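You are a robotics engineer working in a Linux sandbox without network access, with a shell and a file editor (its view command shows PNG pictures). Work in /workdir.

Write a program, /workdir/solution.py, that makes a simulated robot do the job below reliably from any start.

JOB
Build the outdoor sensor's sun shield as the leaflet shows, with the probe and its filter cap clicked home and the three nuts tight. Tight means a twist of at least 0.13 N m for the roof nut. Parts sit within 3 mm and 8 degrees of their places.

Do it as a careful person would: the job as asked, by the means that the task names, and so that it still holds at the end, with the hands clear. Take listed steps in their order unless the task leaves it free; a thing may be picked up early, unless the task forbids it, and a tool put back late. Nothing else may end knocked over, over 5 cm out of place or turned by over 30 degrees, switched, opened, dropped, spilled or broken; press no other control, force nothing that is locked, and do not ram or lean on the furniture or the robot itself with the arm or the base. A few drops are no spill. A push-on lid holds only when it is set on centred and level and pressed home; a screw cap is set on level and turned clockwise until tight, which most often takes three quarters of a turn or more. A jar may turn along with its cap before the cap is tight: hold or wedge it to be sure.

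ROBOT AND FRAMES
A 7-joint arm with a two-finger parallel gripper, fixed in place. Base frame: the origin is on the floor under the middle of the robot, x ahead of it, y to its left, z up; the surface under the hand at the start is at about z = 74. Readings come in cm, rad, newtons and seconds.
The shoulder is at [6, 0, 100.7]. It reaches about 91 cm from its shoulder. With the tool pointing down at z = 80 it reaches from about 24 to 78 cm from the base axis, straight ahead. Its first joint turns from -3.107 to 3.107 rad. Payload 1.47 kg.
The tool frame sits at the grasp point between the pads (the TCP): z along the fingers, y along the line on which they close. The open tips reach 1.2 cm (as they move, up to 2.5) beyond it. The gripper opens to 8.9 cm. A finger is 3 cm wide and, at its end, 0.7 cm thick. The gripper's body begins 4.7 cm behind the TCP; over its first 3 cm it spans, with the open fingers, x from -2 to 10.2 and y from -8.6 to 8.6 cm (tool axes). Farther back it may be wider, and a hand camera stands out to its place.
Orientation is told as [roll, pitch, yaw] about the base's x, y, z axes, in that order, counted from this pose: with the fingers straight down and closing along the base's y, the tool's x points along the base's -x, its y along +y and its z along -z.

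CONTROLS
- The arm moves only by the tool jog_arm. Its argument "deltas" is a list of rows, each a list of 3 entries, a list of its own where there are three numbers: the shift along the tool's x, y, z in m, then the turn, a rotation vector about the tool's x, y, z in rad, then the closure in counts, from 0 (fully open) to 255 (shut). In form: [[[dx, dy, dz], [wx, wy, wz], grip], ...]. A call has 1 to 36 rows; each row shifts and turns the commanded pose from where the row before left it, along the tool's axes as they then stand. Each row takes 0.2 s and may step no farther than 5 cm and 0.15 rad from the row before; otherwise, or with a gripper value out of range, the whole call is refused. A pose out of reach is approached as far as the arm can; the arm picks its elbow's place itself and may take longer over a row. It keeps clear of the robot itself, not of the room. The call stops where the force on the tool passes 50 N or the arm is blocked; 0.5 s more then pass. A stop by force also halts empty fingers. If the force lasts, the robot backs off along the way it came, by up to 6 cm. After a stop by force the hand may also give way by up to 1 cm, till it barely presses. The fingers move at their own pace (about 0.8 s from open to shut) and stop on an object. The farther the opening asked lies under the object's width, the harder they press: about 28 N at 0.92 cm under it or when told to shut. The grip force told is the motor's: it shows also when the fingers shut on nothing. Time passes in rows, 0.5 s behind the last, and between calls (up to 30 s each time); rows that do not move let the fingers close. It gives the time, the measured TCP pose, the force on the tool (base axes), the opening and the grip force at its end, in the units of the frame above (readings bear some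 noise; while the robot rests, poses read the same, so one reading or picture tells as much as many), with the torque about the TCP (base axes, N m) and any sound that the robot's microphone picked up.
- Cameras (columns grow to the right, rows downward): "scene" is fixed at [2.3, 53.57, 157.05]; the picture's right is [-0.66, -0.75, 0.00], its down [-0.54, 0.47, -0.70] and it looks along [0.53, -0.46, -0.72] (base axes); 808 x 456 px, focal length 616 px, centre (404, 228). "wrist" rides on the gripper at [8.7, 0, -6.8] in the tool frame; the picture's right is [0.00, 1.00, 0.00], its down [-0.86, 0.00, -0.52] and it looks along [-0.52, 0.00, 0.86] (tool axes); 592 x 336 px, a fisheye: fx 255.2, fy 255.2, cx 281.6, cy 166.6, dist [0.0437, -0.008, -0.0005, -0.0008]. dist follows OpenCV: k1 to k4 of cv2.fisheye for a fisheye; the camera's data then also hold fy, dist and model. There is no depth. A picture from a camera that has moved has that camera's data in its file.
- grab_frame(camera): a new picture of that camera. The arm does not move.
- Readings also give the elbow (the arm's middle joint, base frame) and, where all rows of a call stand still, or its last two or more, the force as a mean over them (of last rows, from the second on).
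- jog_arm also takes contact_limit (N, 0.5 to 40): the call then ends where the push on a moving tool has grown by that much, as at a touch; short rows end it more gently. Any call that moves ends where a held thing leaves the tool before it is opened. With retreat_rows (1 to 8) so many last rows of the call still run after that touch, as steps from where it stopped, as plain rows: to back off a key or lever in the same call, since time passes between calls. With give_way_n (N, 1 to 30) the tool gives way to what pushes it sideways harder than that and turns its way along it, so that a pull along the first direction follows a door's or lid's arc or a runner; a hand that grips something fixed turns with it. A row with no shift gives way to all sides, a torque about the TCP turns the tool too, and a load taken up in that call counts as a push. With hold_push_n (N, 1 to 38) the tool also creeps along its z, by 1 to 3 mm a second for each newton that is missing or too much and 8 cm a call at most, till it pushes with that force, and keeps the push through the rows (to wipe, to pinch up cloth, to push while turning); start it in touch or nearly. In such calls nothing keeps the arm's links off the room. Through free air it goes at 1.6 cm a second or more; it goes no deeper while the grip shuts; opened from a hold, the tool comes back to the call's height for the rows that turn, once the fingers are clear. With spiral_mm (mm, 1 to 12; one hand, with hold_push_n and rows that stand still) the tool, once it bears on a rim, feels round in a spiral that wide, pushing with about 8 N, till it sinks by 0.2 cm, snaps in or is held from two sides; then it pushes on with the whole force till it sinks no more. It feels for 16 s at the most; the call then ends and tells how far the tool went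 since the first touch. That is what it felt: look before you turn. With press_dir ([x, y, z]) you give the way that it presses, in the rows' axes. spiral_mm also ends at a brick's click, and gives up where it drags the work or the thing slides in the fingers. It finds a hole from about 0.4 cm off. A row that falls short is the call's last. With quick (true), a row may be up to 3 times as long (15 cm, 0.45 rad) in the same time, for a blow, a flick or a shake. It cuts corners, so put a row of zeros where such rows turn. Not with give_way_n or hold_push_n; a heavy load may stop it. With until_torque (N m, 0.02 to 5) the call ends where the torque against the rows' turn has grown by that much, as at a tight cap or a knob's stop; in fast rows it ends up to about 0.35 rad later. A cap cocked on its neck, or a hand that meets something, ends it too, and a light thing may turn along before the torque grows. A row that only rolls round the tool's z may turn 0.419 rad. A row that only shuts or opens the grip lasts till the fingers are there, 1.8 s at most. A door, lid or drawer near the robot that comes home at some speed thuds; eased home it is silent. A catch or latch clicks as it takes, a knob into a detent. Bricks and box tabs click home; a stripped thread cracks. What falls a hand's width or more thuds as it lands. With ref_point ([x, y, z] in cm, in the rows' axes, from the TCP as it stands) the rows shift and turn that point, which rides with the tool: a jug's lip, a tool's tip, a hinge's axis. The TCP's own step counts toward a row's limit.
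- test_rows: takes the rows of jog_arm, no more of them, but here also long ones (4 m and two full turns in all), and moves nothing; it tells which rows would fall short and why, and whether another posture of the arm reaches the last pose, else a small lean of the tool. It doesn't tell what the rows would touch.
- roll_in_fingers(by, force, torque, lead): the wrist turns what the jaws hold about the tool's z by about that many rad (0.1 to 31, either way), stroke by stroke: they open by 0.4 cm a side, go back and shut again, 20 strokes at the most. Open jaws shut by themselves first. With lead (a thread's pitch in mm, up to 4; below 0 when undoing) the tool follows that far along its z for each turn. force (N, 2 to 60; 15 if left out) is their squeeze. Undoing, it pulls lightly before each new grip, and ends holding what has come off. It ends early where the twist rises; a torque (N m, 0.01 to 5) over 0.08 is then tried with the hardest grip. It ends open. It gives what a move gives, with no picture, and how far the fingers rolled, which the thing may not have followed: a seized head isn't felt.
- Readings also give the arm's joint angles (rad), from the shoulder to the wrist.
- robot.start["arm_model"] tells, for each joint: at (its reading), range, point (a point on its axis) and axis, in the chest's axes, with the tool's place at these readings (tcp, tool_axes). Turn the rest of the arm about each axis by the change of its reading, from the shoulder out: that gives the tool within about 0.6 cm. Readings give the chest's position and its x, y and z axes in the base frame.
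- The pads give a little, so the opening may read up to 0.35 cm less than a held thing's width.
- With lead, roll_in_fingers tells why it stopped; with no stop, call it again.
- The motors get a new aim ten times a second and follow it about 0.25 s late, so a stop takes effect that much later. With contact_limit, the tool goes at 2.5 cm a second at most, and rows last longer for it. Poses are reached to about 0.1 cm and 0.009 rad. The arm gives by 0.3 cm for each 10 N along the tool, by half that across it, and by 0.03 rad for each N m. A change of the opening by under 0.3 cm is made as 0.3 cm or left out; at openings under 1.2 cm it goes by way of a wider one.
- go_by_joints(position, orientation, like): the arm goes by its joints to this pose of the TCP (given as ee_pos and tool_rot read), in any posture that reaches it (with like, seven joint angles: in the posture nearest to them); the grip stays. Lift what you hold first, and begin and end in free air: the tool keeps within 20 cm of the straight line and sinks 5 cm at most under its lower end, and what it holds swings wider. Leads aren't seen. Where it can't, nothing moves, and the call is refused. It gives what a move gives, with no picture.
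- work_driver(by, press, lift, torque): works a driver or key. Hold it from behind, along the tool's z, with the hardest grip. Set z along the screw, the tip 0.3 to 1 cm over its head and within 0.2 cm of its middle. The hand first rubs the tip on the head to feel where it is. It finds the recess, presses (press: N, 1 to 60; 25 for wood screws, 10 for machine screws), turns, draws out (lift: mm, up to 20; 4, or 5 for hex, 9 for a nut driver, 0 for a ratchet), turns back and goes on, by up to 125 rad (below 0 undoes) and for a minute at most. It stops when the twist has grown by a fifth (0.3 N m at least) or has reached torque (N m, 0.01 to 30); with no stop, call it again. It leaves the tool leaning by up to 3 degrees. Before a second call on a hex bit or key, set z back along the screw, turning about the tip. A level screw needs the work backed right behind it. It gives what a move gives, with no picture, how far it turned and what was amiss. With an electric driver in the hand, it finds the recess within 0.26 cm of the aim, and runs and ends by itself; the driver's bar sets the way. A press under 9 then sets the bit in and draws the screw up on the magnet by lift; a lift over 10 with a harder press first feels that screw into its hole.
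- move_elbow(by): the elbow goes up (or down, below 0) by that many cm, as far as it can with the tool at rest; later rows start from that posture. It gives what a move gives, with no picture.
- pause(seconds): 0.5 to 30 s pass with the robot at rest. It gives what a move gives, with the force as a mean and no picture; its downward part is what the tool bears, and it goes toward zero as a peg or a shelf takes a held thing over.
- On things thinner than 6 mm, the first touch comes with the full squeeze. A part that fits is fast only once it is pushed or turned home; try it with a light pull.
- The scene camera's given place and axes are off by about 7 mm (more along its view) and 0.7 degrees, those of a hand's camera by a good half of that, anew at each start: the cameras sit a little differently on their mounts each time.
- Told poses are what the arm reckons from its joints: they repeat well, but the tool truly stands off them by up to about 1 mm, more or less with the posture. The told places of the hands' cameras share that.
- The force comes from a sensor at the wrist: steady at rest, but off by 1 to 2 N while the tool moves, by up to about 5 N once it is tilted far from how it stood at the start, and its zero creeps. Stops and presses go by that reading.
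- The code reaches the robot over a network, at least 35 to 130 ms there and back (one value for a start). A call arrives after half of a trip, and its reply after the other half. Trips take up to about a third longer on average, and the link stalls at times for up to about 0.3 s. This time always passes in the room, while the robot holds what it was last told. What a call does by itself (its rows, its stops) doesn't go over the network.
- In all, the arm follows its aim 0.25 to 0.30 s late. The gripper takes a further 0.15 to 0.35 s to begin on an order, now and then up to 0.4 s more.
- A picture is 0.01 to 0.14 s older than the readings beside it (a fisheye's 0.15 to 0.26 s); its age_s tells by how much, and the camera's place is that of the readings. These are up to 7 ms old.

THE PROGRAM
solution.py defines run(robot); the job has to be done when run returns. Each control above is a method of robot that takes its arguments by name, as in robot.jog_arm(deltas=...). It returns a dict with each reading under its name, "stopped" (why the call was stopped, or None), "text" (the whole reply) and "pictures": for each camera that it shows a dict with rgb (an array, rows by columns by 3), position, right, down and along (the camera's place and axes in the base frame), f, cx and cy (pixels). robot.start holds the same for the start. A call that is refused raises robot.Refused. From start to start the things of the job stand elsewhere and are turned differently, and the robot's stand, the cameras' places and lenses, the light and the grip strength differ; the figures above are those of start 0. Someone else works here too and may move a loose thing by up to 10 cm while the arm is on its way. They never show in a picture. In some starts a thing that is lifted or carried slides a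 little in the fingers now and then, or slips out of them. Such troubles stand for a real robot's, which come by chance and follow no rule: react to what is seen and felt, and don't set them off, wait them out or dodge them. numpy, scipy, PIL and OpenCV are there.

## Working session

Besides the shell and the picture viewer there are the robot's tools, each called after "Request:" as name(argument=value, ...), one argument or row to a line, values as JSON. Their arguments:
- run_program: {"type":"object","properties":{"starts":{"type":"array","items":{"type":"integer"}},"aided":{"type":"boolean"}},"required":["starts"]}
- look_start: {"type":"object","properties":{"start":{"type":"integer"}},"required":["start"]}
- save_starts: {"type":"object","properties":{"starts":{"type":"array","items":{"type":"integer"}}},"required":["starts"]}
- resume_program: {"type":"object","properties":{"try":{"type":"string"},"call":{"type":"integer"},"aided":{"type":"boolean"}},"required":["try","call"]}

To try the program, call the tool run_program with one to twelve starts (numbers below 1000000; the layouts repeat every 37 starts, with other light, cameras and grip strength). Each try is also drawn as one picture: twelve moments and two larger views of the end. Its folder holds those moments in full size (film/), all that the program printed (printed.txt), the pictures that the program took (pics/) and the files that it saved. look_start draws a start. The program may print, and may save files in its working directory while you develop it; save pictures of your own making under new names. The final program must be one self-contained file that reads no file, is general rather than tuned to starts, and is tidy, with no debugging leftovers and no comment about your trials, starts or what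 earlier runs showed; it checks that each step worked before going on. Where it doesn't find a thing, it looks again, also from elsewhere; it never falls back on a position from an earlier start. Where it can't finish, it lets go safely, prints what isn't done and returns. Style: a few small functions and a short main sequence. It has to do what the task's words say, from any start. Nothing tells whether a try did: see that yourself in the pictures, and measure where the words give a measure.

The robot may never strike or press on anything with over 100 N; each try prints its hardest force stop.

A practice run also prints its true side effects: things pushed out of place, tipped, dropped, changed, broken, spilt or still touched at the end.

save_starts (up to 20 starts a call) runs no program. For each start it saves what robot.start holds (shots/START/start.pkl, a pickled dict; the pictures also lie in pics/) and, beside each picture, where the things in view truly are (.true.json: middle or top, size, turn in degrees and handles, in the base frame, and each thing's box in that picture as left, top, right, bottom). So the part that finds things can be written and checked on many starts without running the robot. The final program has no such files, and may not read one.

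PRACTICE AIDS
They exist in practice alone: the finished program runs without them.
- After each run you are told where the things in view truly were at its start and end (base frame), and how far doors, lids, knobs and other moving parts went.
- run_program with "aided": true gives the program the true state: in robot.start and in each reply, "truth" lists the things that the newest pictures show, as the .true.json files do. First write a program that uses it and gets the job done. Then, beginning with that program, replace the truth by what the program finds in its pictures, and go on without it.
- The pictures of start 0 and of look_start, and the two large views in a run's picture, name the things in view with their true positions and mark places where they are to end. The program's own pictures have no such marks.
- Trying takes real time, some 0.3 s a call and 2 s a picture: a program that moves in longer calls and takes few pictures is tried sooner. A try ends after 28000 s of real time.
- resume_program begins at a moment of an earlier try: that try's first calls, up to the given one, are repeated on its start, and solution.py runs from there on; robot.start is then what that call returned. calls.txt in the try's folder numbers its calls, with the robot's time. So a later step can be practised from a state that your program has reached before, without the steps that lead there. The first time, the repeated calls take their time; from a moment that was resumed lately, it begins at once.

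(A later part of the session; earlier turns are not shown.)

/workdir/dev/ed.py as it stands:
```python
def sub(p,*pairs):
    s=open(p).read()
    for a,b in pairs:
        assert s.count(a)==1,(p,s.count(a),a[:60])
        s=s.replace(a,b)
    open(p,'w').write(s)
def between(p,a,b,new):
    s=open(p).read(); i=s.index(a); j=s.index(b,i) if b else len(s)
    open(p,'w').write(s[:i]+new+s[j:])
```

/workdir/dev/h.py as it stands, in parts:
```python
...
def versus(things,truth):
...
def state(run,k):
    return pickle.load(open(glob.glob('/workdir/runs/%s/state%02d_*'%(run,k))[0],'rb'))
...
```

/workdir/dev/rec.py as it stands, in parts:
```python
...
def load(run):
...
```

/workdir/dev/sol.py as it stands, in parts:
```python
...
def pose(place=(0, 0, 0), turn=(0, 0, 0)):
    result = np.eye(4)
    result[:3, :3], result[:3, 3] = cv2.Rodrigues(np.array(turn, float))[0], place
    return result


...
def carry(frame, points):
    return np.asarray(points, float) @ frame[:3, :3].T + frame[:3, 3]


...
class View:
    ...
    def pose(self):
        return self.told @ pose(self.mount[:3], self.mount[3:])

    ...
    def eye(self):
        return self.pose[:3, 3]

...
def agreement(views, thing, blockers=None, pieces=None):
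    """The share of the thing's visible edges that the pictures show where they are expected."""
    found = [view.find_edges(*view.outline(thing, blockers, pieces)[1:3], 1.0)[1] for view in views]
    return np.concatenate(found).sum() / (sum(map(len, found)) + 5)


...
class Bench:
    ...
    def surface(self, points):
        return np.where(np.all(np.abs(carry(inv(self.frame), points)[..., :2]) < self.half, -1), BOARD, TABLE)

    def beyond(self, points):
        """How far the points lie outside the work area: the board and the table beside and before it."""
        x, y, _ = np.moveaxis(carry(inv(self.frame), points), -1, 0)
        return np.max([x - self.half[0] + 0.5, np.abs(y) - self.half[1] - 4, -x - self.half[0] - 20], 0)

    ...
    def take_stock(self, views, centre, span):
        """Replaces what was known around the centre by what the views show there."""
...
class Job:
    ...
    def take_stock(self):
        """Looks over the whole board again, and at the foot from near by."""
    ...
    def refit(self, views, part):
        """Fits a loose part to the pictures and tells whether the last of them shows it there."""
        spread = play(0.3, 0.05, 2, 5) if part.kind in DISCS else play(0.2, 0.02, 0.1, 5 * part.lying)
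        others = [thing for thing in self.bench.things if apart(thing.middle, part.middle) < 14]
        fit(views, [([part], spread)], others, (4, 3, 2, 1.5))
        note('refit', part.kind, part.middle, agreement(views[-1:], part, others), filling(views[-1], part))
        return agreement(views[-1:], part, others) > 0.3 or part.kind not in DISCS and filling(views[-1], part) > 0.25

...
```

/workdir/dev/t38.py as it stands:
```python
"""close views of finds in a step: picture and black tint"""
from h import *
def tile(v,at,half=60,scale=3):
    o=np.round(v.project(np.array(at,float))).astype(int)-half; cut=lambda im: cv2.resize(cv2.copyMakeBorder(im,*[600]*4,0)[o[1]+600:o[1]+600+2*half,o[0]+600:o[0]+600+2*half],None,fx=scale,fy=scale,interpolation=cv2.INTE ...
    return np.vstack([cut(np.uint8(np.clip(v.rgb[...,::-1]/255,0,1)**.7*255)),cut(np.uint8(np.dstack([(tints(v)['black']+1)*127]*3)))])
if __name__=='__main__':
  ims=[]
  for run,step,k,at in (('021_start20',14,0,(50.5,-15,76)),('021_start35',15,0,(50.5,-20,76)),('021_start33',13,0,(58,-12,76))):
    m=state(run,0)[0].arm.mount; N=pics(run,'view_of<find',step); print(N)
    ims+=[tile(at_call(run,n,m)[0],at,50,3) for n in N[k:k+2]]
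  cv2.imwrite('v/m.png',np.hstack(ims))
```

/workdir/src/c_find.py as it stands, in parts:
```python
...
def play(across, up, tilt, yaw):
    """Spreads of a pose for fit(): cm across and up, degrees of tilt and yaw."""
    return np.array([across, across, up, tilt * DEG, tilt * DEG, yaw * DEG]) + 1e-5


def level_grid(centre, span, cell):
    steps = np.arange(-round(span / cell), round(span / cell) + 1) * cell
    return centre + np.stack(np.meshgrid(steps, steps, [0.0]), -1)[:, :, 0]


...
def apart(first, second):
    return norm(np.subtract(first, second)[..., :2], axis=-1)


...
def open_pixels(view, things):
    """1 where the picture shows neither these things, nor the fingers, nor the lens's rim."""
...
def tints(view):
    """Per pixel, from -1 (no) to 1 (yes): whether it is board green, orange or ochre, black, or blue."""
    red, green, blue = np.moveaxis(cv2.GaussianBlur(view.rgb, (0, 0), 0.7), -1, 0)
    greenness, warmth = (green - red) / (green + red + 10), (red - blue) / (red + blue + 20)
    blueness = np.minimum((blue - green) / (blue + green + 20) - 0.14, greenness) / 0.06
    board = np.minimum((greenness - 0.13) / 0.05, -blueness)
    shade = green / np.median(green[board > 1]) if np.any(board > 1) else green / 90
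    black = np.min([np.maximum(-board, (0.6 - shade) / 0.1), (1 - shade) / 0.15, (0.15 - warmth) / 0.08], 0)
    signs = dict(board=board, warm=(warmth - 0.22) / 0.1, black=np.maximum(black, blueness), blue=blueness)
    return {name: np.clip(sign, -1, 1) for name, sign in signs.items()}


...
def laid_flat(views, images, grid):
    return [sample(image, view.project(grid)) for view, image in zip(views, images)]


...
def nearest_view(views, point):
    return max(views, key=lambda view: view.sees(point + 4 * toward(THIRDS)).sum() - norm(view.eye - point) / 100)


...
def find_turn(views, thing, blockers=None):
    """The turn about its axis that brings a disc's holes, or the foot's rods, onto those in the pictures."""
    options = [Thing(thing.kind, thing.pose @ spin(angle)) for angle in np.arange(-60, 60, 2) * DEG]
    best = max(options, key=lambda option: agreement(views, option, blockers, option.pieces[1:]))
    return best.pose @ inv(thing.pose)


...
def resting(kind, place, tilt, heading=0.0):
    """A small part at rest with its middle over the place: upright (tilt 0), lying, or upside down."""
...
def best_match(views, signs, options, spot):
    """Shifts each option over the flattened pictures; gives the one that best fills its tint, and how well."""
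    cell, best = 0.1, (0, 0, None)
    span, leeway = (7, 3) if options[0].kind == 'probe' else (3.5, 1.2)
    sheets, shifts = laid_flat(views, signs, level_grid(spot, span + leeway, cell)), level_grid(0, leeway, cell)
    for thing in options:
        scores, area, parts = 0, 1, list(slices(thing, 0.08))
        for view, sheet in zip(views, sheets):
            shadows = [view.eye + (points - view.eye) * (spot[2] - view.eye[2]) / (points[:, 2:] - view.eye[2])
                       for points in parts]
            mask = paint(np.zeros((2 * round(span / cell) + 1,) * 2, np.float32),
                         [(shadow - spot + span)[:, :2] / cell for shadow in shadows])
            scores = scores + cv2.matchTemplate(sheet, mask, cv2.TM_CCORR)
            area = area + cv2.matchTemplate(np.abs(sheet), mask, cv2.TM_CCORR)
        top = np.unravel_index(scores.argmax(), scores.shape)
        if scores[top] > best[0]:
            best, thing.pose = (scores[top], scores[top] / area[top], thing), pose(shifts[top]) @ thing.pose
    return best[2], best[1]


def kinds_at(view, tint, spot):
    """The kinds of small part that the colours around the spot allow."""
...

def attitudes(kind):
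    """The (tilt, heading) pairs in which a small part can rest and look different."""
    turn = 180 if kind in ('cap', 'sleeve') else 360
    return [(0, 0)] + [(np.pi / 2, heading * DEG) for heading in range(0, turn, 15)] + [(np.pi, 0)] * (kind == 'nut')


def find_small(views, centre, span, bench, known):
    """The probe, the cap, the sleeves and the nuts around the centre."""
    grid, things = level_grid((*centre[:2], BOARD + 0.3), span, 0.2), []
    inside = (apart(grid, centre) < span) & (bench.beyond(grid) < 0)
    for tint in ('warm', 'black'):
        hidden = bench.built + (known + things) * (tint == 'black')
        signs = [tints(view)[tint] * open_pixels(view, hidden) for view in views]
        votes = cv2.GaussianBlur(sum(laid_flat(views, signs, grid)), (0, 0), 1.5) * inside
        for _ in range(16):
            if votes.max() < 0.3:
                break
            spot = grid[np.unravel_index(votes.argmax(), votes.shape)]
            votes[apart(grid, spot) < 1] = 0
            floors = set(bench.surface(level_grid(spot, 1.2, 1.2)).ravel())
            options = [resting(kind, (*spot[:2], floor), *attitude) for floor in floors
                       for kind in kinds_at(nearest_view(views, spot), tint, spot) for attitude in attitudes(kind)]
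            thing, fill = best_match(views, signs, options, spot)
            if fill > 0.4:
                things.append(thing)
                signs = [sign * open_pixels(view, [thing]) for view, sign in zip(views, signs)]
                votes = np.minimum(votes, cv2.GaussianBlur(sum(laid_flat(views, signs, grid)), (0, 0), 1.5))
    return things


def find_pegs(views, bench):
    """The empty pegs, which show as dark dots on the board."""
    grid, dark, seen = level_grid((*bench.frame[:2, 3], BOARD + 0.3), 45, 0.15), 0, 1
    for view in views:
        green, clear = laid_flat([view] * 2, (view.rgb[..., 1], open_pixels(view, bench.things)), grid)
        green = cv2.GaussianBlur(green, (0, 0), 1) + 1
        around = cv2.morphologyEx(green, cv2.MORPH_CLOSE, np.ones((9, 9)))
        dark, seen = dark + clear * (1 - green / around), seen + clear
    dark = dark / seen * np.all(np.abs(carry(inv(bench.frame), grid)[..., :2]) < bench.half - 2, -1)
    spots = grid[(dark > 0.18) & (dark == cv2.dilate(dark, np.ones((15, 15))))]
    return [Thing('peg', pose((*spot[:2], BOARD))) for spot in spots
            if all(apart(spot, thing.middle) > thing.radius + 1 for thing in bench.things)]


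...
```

```bash
cd /workdir; python3 - <<'E'
import sys; sys.path.insert(0,'dev')
from ed import *
between('src/c_find.py',"    red, green, blue = np.moveaxis(cv2.GaussianBlur(view.rgb","    signs = dict(",'''    smooth = cv2.GaussianBlur(view.rgb, (0, 0), 0.7)
    red, green, blue = np.moveaxis(smooth, -1, 0)
    greenness, warmth = (green - red) / (green + red + 10), (red - blue) / (red + blue + 20)
    blueness = np.minimum((blue - green) / (blue + green + 20) - 0.14, greenness) / 0.06
    board = np.minimum((greenness - 0.13) / 0.05, -blueness)
    balanced = smooth / (np.median(smooth[board > 1], 0) if np.any(board > 1) else np.float32([52, 88, 83]))
    shade = balanced[..., 1]
    unlike = (balanced[..., ::2].mean(-1) - shade) / (shade + 0.05)
    black = np.min([np.maximum(unlike - 0.06, 0.1 - 0.4 * shade) / 0.04, (1 - shade) / 0.15, (0.15 - warmth) / 0.08], 0)
''')
sub('src/c_find.py',("    inside = (apart(grid, centre) < span) & (bench.beyond(grid) < 0)\n","    inside = (apart(grid, centre) < span) & (bench.beyond(grid) < 0)\n"),
("            if fill > 0.4:\n","            if fill > 0.4 and apart(thing.middle, bench.built[0].middle) > bench.built[0].radius + 0.5:\n"))
E
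cat > dev/t41.py <<'E'
"""nuts and probe in the close views of a batch, pairwise"""
from h import *
np.set_printoptions(precision=1)
for f in sorted(glob.glob('data/dark_021*'))[int(sys.argv[1])::2]:
    run=f[10:-4]; D=pickle.load(open(f,'rb')); out=[]
    for (n,step,v,truth),(_,_,v2,tr2) in zip(D[::2],D[1::2]):
        V=[v,v2]
        for u in V: u.rgb=np.float32(u.rgb)
        job=state(run,step)[0]; b=job.bench; ft=[t for t in truth if 'foot' in t['name']]
        ax=v.pose[:3,:3]@v.pose[:3,:3].T@carry(v.tool@pose(-v.tool[:3,3]@v.tool[:3,:3]),(-.36,0,.933)); c=v.eye+ax*(76-v.eye[2])/ax[2]
        if step==0: c=v.eye+ax*(78-v.eye[2])/ax[2]
        b.loose=[t for t in b.loose if t.kind!='nut']; b.take_stock(V,c,11)
        for t in b.loose:
            if t.kind==('nut' if step else 'probe') and apart(t.middle,c)<11:
                job.refit(V,t); out.append('%d:%s a%.2f'%(n,versus([t],truth+tr2),agreement(V[-1:],t,b.things)))
    print(run[9:],*out,sep='  ',flush=True)
E
(python3 dev/t41.py 0 > data/a.txt 2>&1 & python3 dev/t41.py 1 > data/b.txt 2>&1; wait); cat data/a.txt data/b.txt | sed -E 's/ +/ /g; s/\[ /[/g'
```

```text
13 20:pr[0 1 0] a0.43 548:nut?[60.5 -19.9 76.1] a0.61 548:nu[1 0 0] a0.47 548:nu[0 1 0] a0.62 577:nu[1 1 1] T90/73 a0.39 577:nu[1 0 0] a0.48 577:nut?[60.5 -20. 76.1] a0.00 604:nu[0 0 0] a0.58 604:nu[1 0 0] a0.46 604:nut?[60.4 -20. 76.1] a0.00 635:nut?[60.5 -19.9 76.1] a0.58 635:nu[-3 2 -1] T90/0 a0.10 677:nu[0 0 0] a0.51 702:nu[1 1 0] a0.71 727:nu[0 0 0] a0.62
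15 20:pr[0 0 0] a0.42 58:pr[-5 -1 0] T90/90 a0.20 89:pr[-7 -4 0] T90/90 a0.32 115:pr[-1 0 0] T90/90 a0.38 665:nu[0 -1 0] T90/90 a0.56 665:nu[2 -4 9] T90/0 a0.19 685:nu[0 0 0] a0.53 685:nu[-1 -1 0] T90/90 a0.62 729:nu[0 -1 0] T90/90 a0.61 748:nu[-1 -1 0] T90/90 a0.61 767:nut?[60.3 -20. 76.1] a0.56
17 20:pr[2 0 0] a0.52 517:nu[2 2 -1] T90/0 a0.13
22 20:pr[0 0 0] a0.47 534:nut?[65.5 -15. 76.1] a0.52 534:nu[-1 1 -1] T90/0 a0.00 578:nu[2 0 10] T180/0 a0.27 578:nu[0 1 0] a0.45 604:nu[1 2 0] a0.61 631:nu[1 0 0] a0.60
27 20:pr[0 1 0] a0.48 546:nut?[65.5 -25. 76.1] a0.67 589:nu[0 1 0] a0.66 589:nu[0 2 0] T180/180 a0.72 629:nu[0 1 0] T180/180 a0.65 655:nu[0 1 0] T90/90 a0.47 680:nu[-1 1 0] a0.62
33 20:pr[-1 0 0] a0.50 64:pr[-1 1 0] T90/90 a0.50
14 20:pr[1 0 0] a0.44 572:nut?[60.6 -0.1 76.1] a0.64 572:nu[3 -3 0] a0.38 615:nu[1 0 0] a0.70 615:nu[1 0 0] a0.50 660:nu[2 0 10] T180/0 a0.23
16 20:pr[-1 -1 0] a0.52 624:nu[0 -1 0] a0.74 624:nu[0 0 0] a0.76 624:nu[-3 -4 -1] T90/0 a0.18 652:nut?[34.9 -57.3 76.1] a0.71 652:nu[-1 0 0] a0.65 678:nut?[34.8 -57.2 76.1] a0.70
20 20:pr[1 2 0] a0.47 524:nu[1 2 0] a0.76 524:nu[11 0 -1] T90/0 a0.35 543:nu[0 1 0] a0.68 543:nu[1 1 0] a0.53 543:nu[1 1 0] a0.70 586:nu[1 1 0] a0.70 586:nu[1 1 0] a0.54 590:nu[1 1 0] a0.62 616:nu[1 2 0] a0.72 622:nu[1 2 0] a0.64
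26 20:pr[1 0 0] a0.38 512:nu[1 2 0] a0.65 512:nu[1 1 -1] T90/0 a0.33 512:nu[3 8 -1] T90/0 a0.33 532:nu[1 0 0] a0.54 532:nu[1 0 0] a0.51 532:nu[4 1 9] T90/0 a0.00 569:nu[0 0 0] a0.45 610:nu[2 0 10] T180/0 a0.22 635:nu[1 0 0] T90/90 a0.36 660:nu[1 1 0] a0.42 702:nu[2 0 0] a0.55
29 20:pr[-1 0 0] a0.30 563:nut?[65.5 -15.1 76.1] a0.43 563:nu[0 0 0] a0.22 563:nu[-2 0 -1] T90/0 a0.00 604:nu[0 -1 0] a0.36 604:nu[0 -1 0] a0.51 632:nu[1 -1 0] a0.66 651:nu[-1 -2 1] T90/72 a0.29 651:nu[0 -1 0] a0.57 680:nu[-1 -2 1] T90/72 a0.42 680:nu[0 0 0] T90/90 a0.40
35 20:pr[0 1 0] a0.49 501:nu[-1 1 0] a0.34 501:nut?[60.4 -19.9 76.1] a0.57 501:nu[-5 -1 -1] T90/0 a0.20 543:nu[0 0 0] a0.55 543:nu[0 0 0] a0.45 586:nu[0 0 0] a0.68 606:nu[-1 1 0] a0.50 631:nu[0 1 0] a0.49 655:nu[0 1 0] a0.57
```

```bash
cd /workdir; cat > dev/t42.py <<'E'
from t38 import *
rows=[]
for s,n,at in ((14,660,(46.1,.9,75)),(22,578,(51.2,-13,75)),(26,610,(46.2,-20.1,75)),(17,517,(55.5,-25,76)),(13,635,(50.5,-20,76)),(20,524,(50.5,-15,76))):
    D=pickle.load(open('data/dark_021_start%d.pkl'%s,'rb')); k=[d[0] for d in D].index(n)
    for d in D[k:k+2]: d[2].rgb=np.float32(d[2].rgb)
    rows.append(np.hstack([tile(d[2],at,50,3) for d in D[k:k+2]]))
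cv2.imwrite('v/m.png',np.vstack([np.hstack(rows[:3]),np.hstack(rows[3:])]))
E
python3 dev/t42.py
```

```text
(no output)
```

View /workdir/v/m.png

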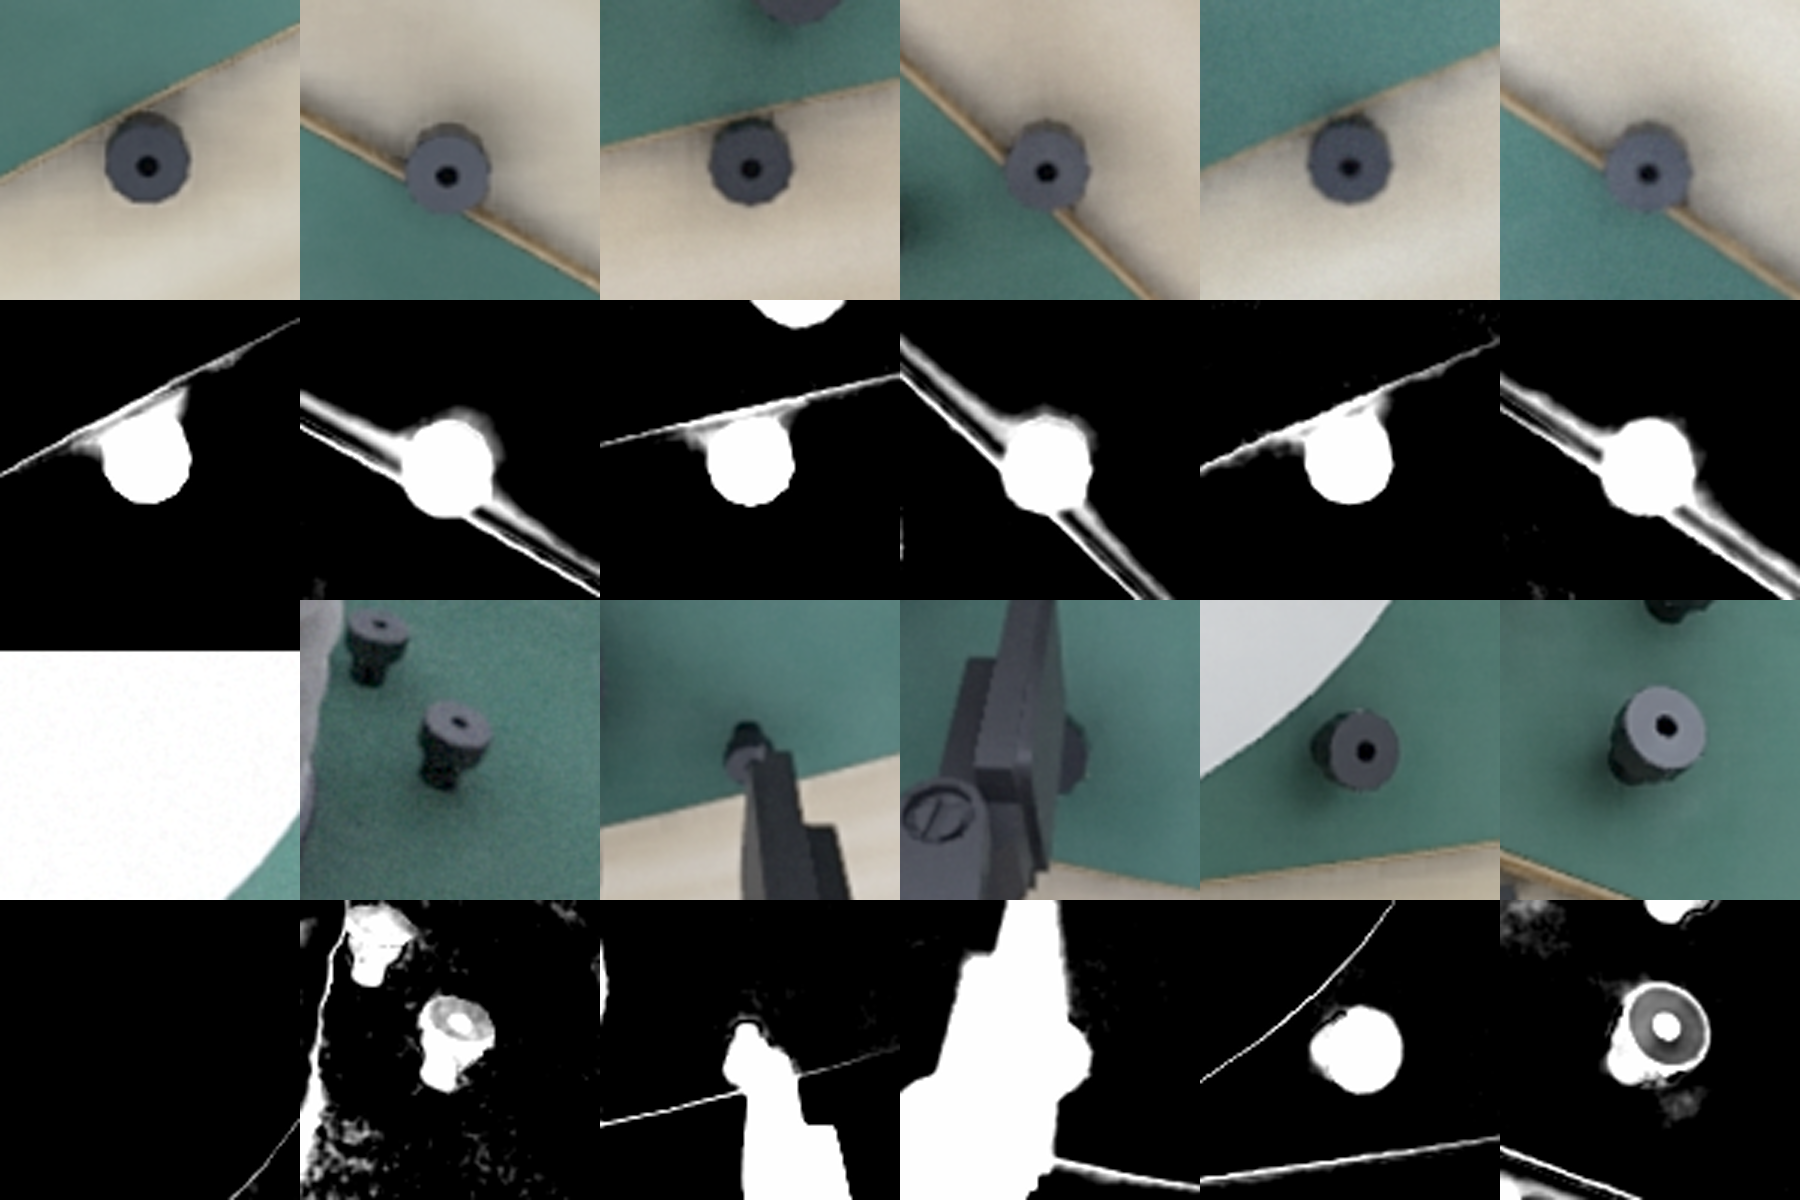

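```bash
cd /workdir; cp src/c_find.py old/c_find_021b.py; python3 - <<'E'
import sys; sys.path.insert(0,'dev')
from ed import *
C='src/c_find.py'
sub(C,("(1 - shade) / 0.15, (0.15","(1.4 - shade) / 0.2, (0.15"),
('''gives the one that best fills its tint, and how well."""''','''gives score, fill and the option that best covers its tint."""'''),
("    return best[2], best[1]\n","    return best\n"))
between(C,"def attitudes(kind):","def find_pegs",'''def attitudes(kind):
    """The tilts at which a small part can rest, each with the headings at which it looks different."""
    headings = np.arange(0, 180 if kind in ('cap', 'sleeve') else 360, 15) * DEG
    return [(0, [0]), (np.pi / 2, headings)] + [(np.pi, [0])] * (kind == 'nut')


def identify(views, signs, kinds, spot, bench):
    """The small part, of one of these kinds, whose shape and edges best suit the pictures of the spot, or None."""
    foot, found = bench.built[0], []
    for floor, kind in itertools.product(set(bench.surface(level_grid(spot, 1.2, 1.2)).ravel()), kinds):
        for tilt, headings in attitudes(kind):
            options = [resting(kind, (*spot[:2], floor), tilt, heading) for heading in headings]
            score, fill, part = best_match(views, signs, options, spot)
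            if fill > 0.4 and bench.surface(part.middle) == floor and apart(part.middle, foot.middle) > foot.radius + 0.5:
                fit(views, [([part], play(0.15, 0.02, 0.1, 5 * part.lying))], bench.built, (3, 2, 1.5))
                found.append((score, agreement(views, part, bench.built), part))
    top = max((score for score, _, _ in found), default=1)
    return max(found, key=lambda match: match[0] / top + match[1], default=[None])[-1]


def find_small(views, centre, span, bench, known):
    """The probe, the cap, the sleeves and the nuts around the centre."""
    grid, things = level_grid((*centre[:2], BOARD + 0.3), span, 0.2), []
    inside = (apart(grid, centre) < span) & (bench.beyond(grid) < 0)
    for tint in ('warm', 'black'):
        hidden = bench.built + (known + things) * (tint == 'black')
        signs = [tints(view)[tint] * open_pixels(view, hidden) for view in views]
        votes = cv2.GaussianBlur(sum(laid_flat(views, signs, grid)), (0, 0), 1.5) * inside
        for _ in range(16):
            if votes.max() < 0.3:
                break
            spot = grid[np.unravel_index(votes.argmax(), votes.shape)]
            votes[apart(grid, spot) < 1] = 0
            part = identify(views, signs, kinds_at(nearest_view(views, spot), tint, spot), spot, bench)
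            if part:
                things.append(part)
                signs = [sign * open_pixels(view, [part]) for view, sign in zip(views, signs)]
                votes = np.minimum(votes, cv2.GaussianBlur(sum(laid_flat(views, signs, grid)), (0, 0), 1.5))
    return things


''')
E
(python3 dev/t41.py 0 > data/a.txt 2>&1 & python3 dev/t41.py 1 > data/b.txt 2>&1; wait); cat data/a.txt data/b.txt | sed -E 's/ +/ /g; s/\[ /[/g; s/[0-9]+:(nu|pr)\[-?[012] -?[012] -?[01]\] a0\.[3-9][0-9]/./g'
```

```text
13 . 548:nut?[60.5 -19.9 76.1] a0.62 . . 577:nu[1 1 1] T90/73 a0.39 . 577:nut?[60.5 -20. 76.1] a0.00 . . 604:nut?[60.4 -20. 76.1] a0.00 635:nut?[60.5 -19.9 76.1] a0.58 . . 677:nut?[46.4 -14. 75. ] a0.20 . 707:nut?[46.7 -5.4 75. ] a0.14 . 727:nut?[46.6 -20.9 75. ] a0.13
15 . 58:pr[-5 0 0] T90/90 a0.17 89:pr[-7 -4 0] T90/90 a0.34 115:pr[-1 0 0] T90/90 a0.40 665:nu[1 -1 0] T90/90 a0.57 . 665:nut?[46.2 -13.7 75. ] a0.21 665:nut?[46.2 -8.6 75. ] a0.22 665:nut?[46.2 -4.5 75. ] a0.14 665:nut?[46.3 -16.2 75. ] a0.23 665:nut?[46.3 -12.5 75. ] a0.27 665:nu[-3 5 1] T180/90 a0.31 685:nu[-1 -1 0] T90/90 a0.58 . 685:nut?[46.1 -13.8 75. ] a0.18 685:nut?[46.2 -8.6 75. ] a0.21 685:nut?[46.1 -4.6 75. ] a0.20 729:nu[0 -1 0] T90/90 a0.55 729:nut?[46.2 -13.7 75. ] a0.37 729:nut?[46.3 -12.6 75. ] a0.24 748:nu[0 -1 0] T90/90 a0.55 748:nut?[46.2 -13.7 75. ] a0.14 748:nut?[46.2 -4.3 75. ] a0.15 748:nut?[46.2 -15.8 75. ] a0.23 748:nu[-2 4 0] T90/90 a0.22 748:nut?[46.3 -12.7 75. ] a0.22 767:nut?[60.3 -20. 76.1] a0.56
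17 . 517:nu[0 1 0] a0.25 517:nut?[46.4 -13.7 75. ] a0.20 517:nut?[46.4 -9.7 75. ] a0.26 517:nu[-6 -3 -1] T90/0 a0.06
22 . 534:nut?[65.5 -15. 76.1] a0.52 534:nu[1 0 0] a0.00 . . 578:nu[3 12 -1] T90/0 a0.11 578:nu[2 -15 -1] T90/0 a0.12 . .
27 . 546:nut?[65.5 -25. 76.1] a0.67 . 589:nu[0 2 0] T180/180 a0.73 589:nut?[51.2 -8.9 75. ] a0.23 589:nut?[51.2 -12.6 75. ] a0.27 629:nu[0 1 0] T180/180 a0.65 655:nu[0 1 0] T90/90 a0.48 655:nut?[51.4 -2.6 75. ] a0.16 655:nut?[51.4 -5.6 75. ] a0.00 . 680:nut?[51.4 -3. 75. ] a0.15
33 . 64:pr[-1 1 0] T90/90 a0.50 734:nut?[51.3 -7.3 75. ] a0.39 734:nut?[51.5 -11. 75. ] a0.16 755:nut?[51.4 -7.1 75. ] a0.30 755:nut?[51.4 -10. 75. ] a0.18 776:nut?[51.4 -5.1 75. ] a0.24 776:nut?[51.4 -8. 75. ] a0.34 776:nut?[51.8 -10.5 75.1] a0.18
14 . 572:nut?[60.6 -0.1 76.1] a0.64 572:nu[3 -3 0] a0.34 . . 615:nut?[46.5 -1.1 75. ] a0.18 615:nut?[46.5 2.5 75. ] a0.27 . 660:nut?[46.5 -0.8 75. ] a0.20 660:nut?[46.5 2.7 75. ] a0.22
16 . . . 652:nut?[34.9 -57.3 76.1] a0.71 . 652:nut?[27.2 -45.3 75. ] a0.24 678:nut?[34.8 -57.2 76.1] a0.70 678:nut?[27.3 -45.3 75. ] a0.24
20 . . 524:nu[5 0 0] T180/0 a0.33 . . . . . 586:nut?[46.5 -12.8 75. ] a0.11 . . . . 683:nut?[46.5 -11.8 75. ] a0.15 704:nut?[46.4 -11.7 75. ] a0.16
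26 . . 512:nut?[46.4 -17.7 75. ] a0.26 512:nut?[46.5 -5.8 75. ] a0.12 . . . 532:nu[2 -3 -1] T90/0 a0.00 . . 610:nut?[46.5 -17.9 75. ] a0.19 610:nut?[46.5 -21.6 75. ] a0.15 635:nu[1 0 0] T90/90 a0.33 635:nut?[46.6 -19.8 75. ] a0.13 . .
29 20:pr[-1 0 0] a0.29 563:nut?[65.5 -15.1 76.1] a0.43 563:nu[0 0 0] a0.21 563:nu[0 -1 0] a0.00 . . 604:nut?[51.7 -9.6 75. ] a0.00 . 632:nut?[51.4 -12. 75. ] a0.25 632:nut?[51.5 -3.5 75. ] a0.21 651:nu[-1 -1 1] T90/72 a0.26 . 680:nu[-1 -2 1] T90/72 a0.42 680:nu[0 0 0] T90/90 a0.40
35 . . 501:nut?[60.4 -19.9 76.1] a0.57 501:nu[-5 -1 -1] T90/0 a0.19 . . 543:nut?[46.3 -15.7 75. ] a0.40 . . . . 655:nut?[46.4 -18.1 75. ] a0.16
```

```bash
cd /workdir; python3 - <<'E'
import sys; sys.path.insert(0,'dev')
from ed import *
between('src/c_find.py',"    balanced = smooth /","    signs = dict(",'''    balanced = smooth / (np.median(smooth[board > 1], 0) if np.any(board > 1) else np.float32([52, 88, 83]))
    shade = balanced[..., 1]
    redder, bluer = ((balanced[..., k] - shade) / (shade + 0.05) for k in (0, 2))
    grey = np.minimum((redder + bluer) / 2 - 0.06, bluer - 0.03) / 0.04
    black = np.min([np.maximum(grey, (0.25 - shade) / 0.1), (1.4 - shade) / 0.2, (0.15 - warmth) / 0.08], 0)
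''')
E
(python3 dev/t41.py 0 > data/a.txt 2>&1 & python3 dev/t41.py 1 > data/b.txt 2>&1; wait); cat data/a.txt data/b.txt | sed -E 's/ +/ /g; s/\[ /[/g; s/[0-9]+:(nu|pr)\[-?[012] -?[012] -?[01]\] a0\.[0-9][0-9]/./g; s/[0-9]+:nut\?\[[^]]*76.1\] a0\.[0-9]+/,/g'
```

```text
13 . , . . 577:nu[1 1 1] T90/73 a0.39 . , . . , , . . . .
15 . 58:pr[-5 0 0] T90/90 a0.17 89:pr[-9 -4 0] T90/90 a0.30 115:pr[-1 0 0] T90/90 a0.40 665:nu[0 -1 0] T90/90 a0.56 . 685:nu[-1 -1 0] T90/90 a0.62 . 729:nu[0 -1 0] T90/90 a0.62 748:nu[-1 -1 0] T90/90 a0.60 ,
17 . .
22 . , . . . . .
27 . , . 589:nu[0 2 0] T180/180 a0.73 629:nu[0 1 0] T180/180 a0.65 655:nu[0 1 0] T90/90 a0.48 .
33 . 64:pr[-1 1 0] T90/90 a0.50
14 . , 572:nu[3 -3 0] a0.34 . . .
16 . . . , . ,
20 . . 524:nu[5 0 0] T180/0 a0.33 . . . . . . . . .
26 . . . . . 532:nu[-6 2 0] T180/0 a0.00 . . 635:nu[1 0 0] T90/90 a0.33 . .
29 . , . . . . . 651:nu[-1 -1 1] T90/72 a0.26 . 680:nu[-1 -2 1] T90/72 a0.42 680:nu[0 0 0] T90/90 a0.40
35 . . , 501:nu[-5 -1 -1] T90/0 a0.19 . . . . . .
```

```bash
cd /workdir; wc -l src/*.py; cat dev/cfg.json; cat solution.py; cat dev/main.py
```

```text
  195 src/a_geom.py
  126 src/b_vision.py
  290 src/c_find.py
  160 src/d_arm.py
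  146 src/e_bench.py
  103 src/f_grasp.py
  420 src/g_job.py
 1440 total
{"minutes":120,"until":16,"quick_nuts":true}
import sys; sys.path.insert(0,'/workdir/dev')
from main import run
"""development wrapper: records, logs, saves and restores the job's state"""
import sys,os,pickle,traceback,time,glob,json
sys.path.insert(0,'/workdir/dev')
import sol
from sol import *
from rec import Rec
np.set_printoptions(suppress=True,linewidth=200,precision=2)
def run(robot):
    cfg=json.load(open('/workdir/dev/cfg.json')); robot=Rec(robot); first=0; robot.end=time.time()+60*cfg.get('minutes',120)
    sol.note=lambda *w: robot.log('   >',*[round(float(x),2) if isinstance(x,(float,np.floating)) else x for x in w])
    sol.print=lambda *w: (print(*w),robot.log('   !!',*w))
    t0=time.process_time()
    if cfg.get('quick_nuts'):
        roll=robot.roll_in_fingers
        robot.roll_in_fingers=lambda **k: {**roll(**{**k,'by':2.5}),'stopped':'torque asked for'}
    try:
        if robot.start['time']>1:
            job,first,robot.n,_=pickle.load(open(glob.glob('/workdir/runs/%s/state%02d_*'%tuple(cfg['state']))[0],'rb')); job.arm.robot=robot
            job.arm.__dict__.setdefault('clicks',0); job.__dict__.setdefault('rounds',1); job.bench.__dict__.setdefault('failed',[]); job.arm.read(robot.start)
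            for t,st in zip(job.bench.built[1:],leaflet()): t.pose[2,3]=job.foot.pose[2,3]+st[1][2,3]
        else:
            job=Job(robot); job.get_to_know(); robot.log('   > mount',job.arm.mount*[1,1,1,100,100,100],[t.kind for t in job.bench.loose])
        for k,step in list(enumerate(leaflet()))[first:cfg.get('until',99)]:
            job.arm.rise(0); job.arm.robot=None
            pickle.dump((job,k,robot.n,job.arm.reply['ee_pos']),open('state%02d_c%d_t%.1f.pkl'%(k,robot.n-1,job.arm.reply['time']),'wb')); job.arm.robot=robot
            robot.log('== step',k,step[0],'cpu %.0f'%(time.process_time()-t0))
            if k in cfg.get('skip',[]): continue
            job.build(*step)
            if robot.truth: robot.log('   T',[(t['name'][-6:],t['centre'],t['tilt']) for t in robot.truth if apart(t['centre'],job.foot.middle)<5 and (step[0].split()[-1] in t['name'] or 'foot' in t['name'])][-4:])
        job.withdraw(); print('done',job.arm.reply['time'])
    except Exception:
        tb=traceback.format_exc(); robot.log(tb); print(tb.splitlines()[-1])
```

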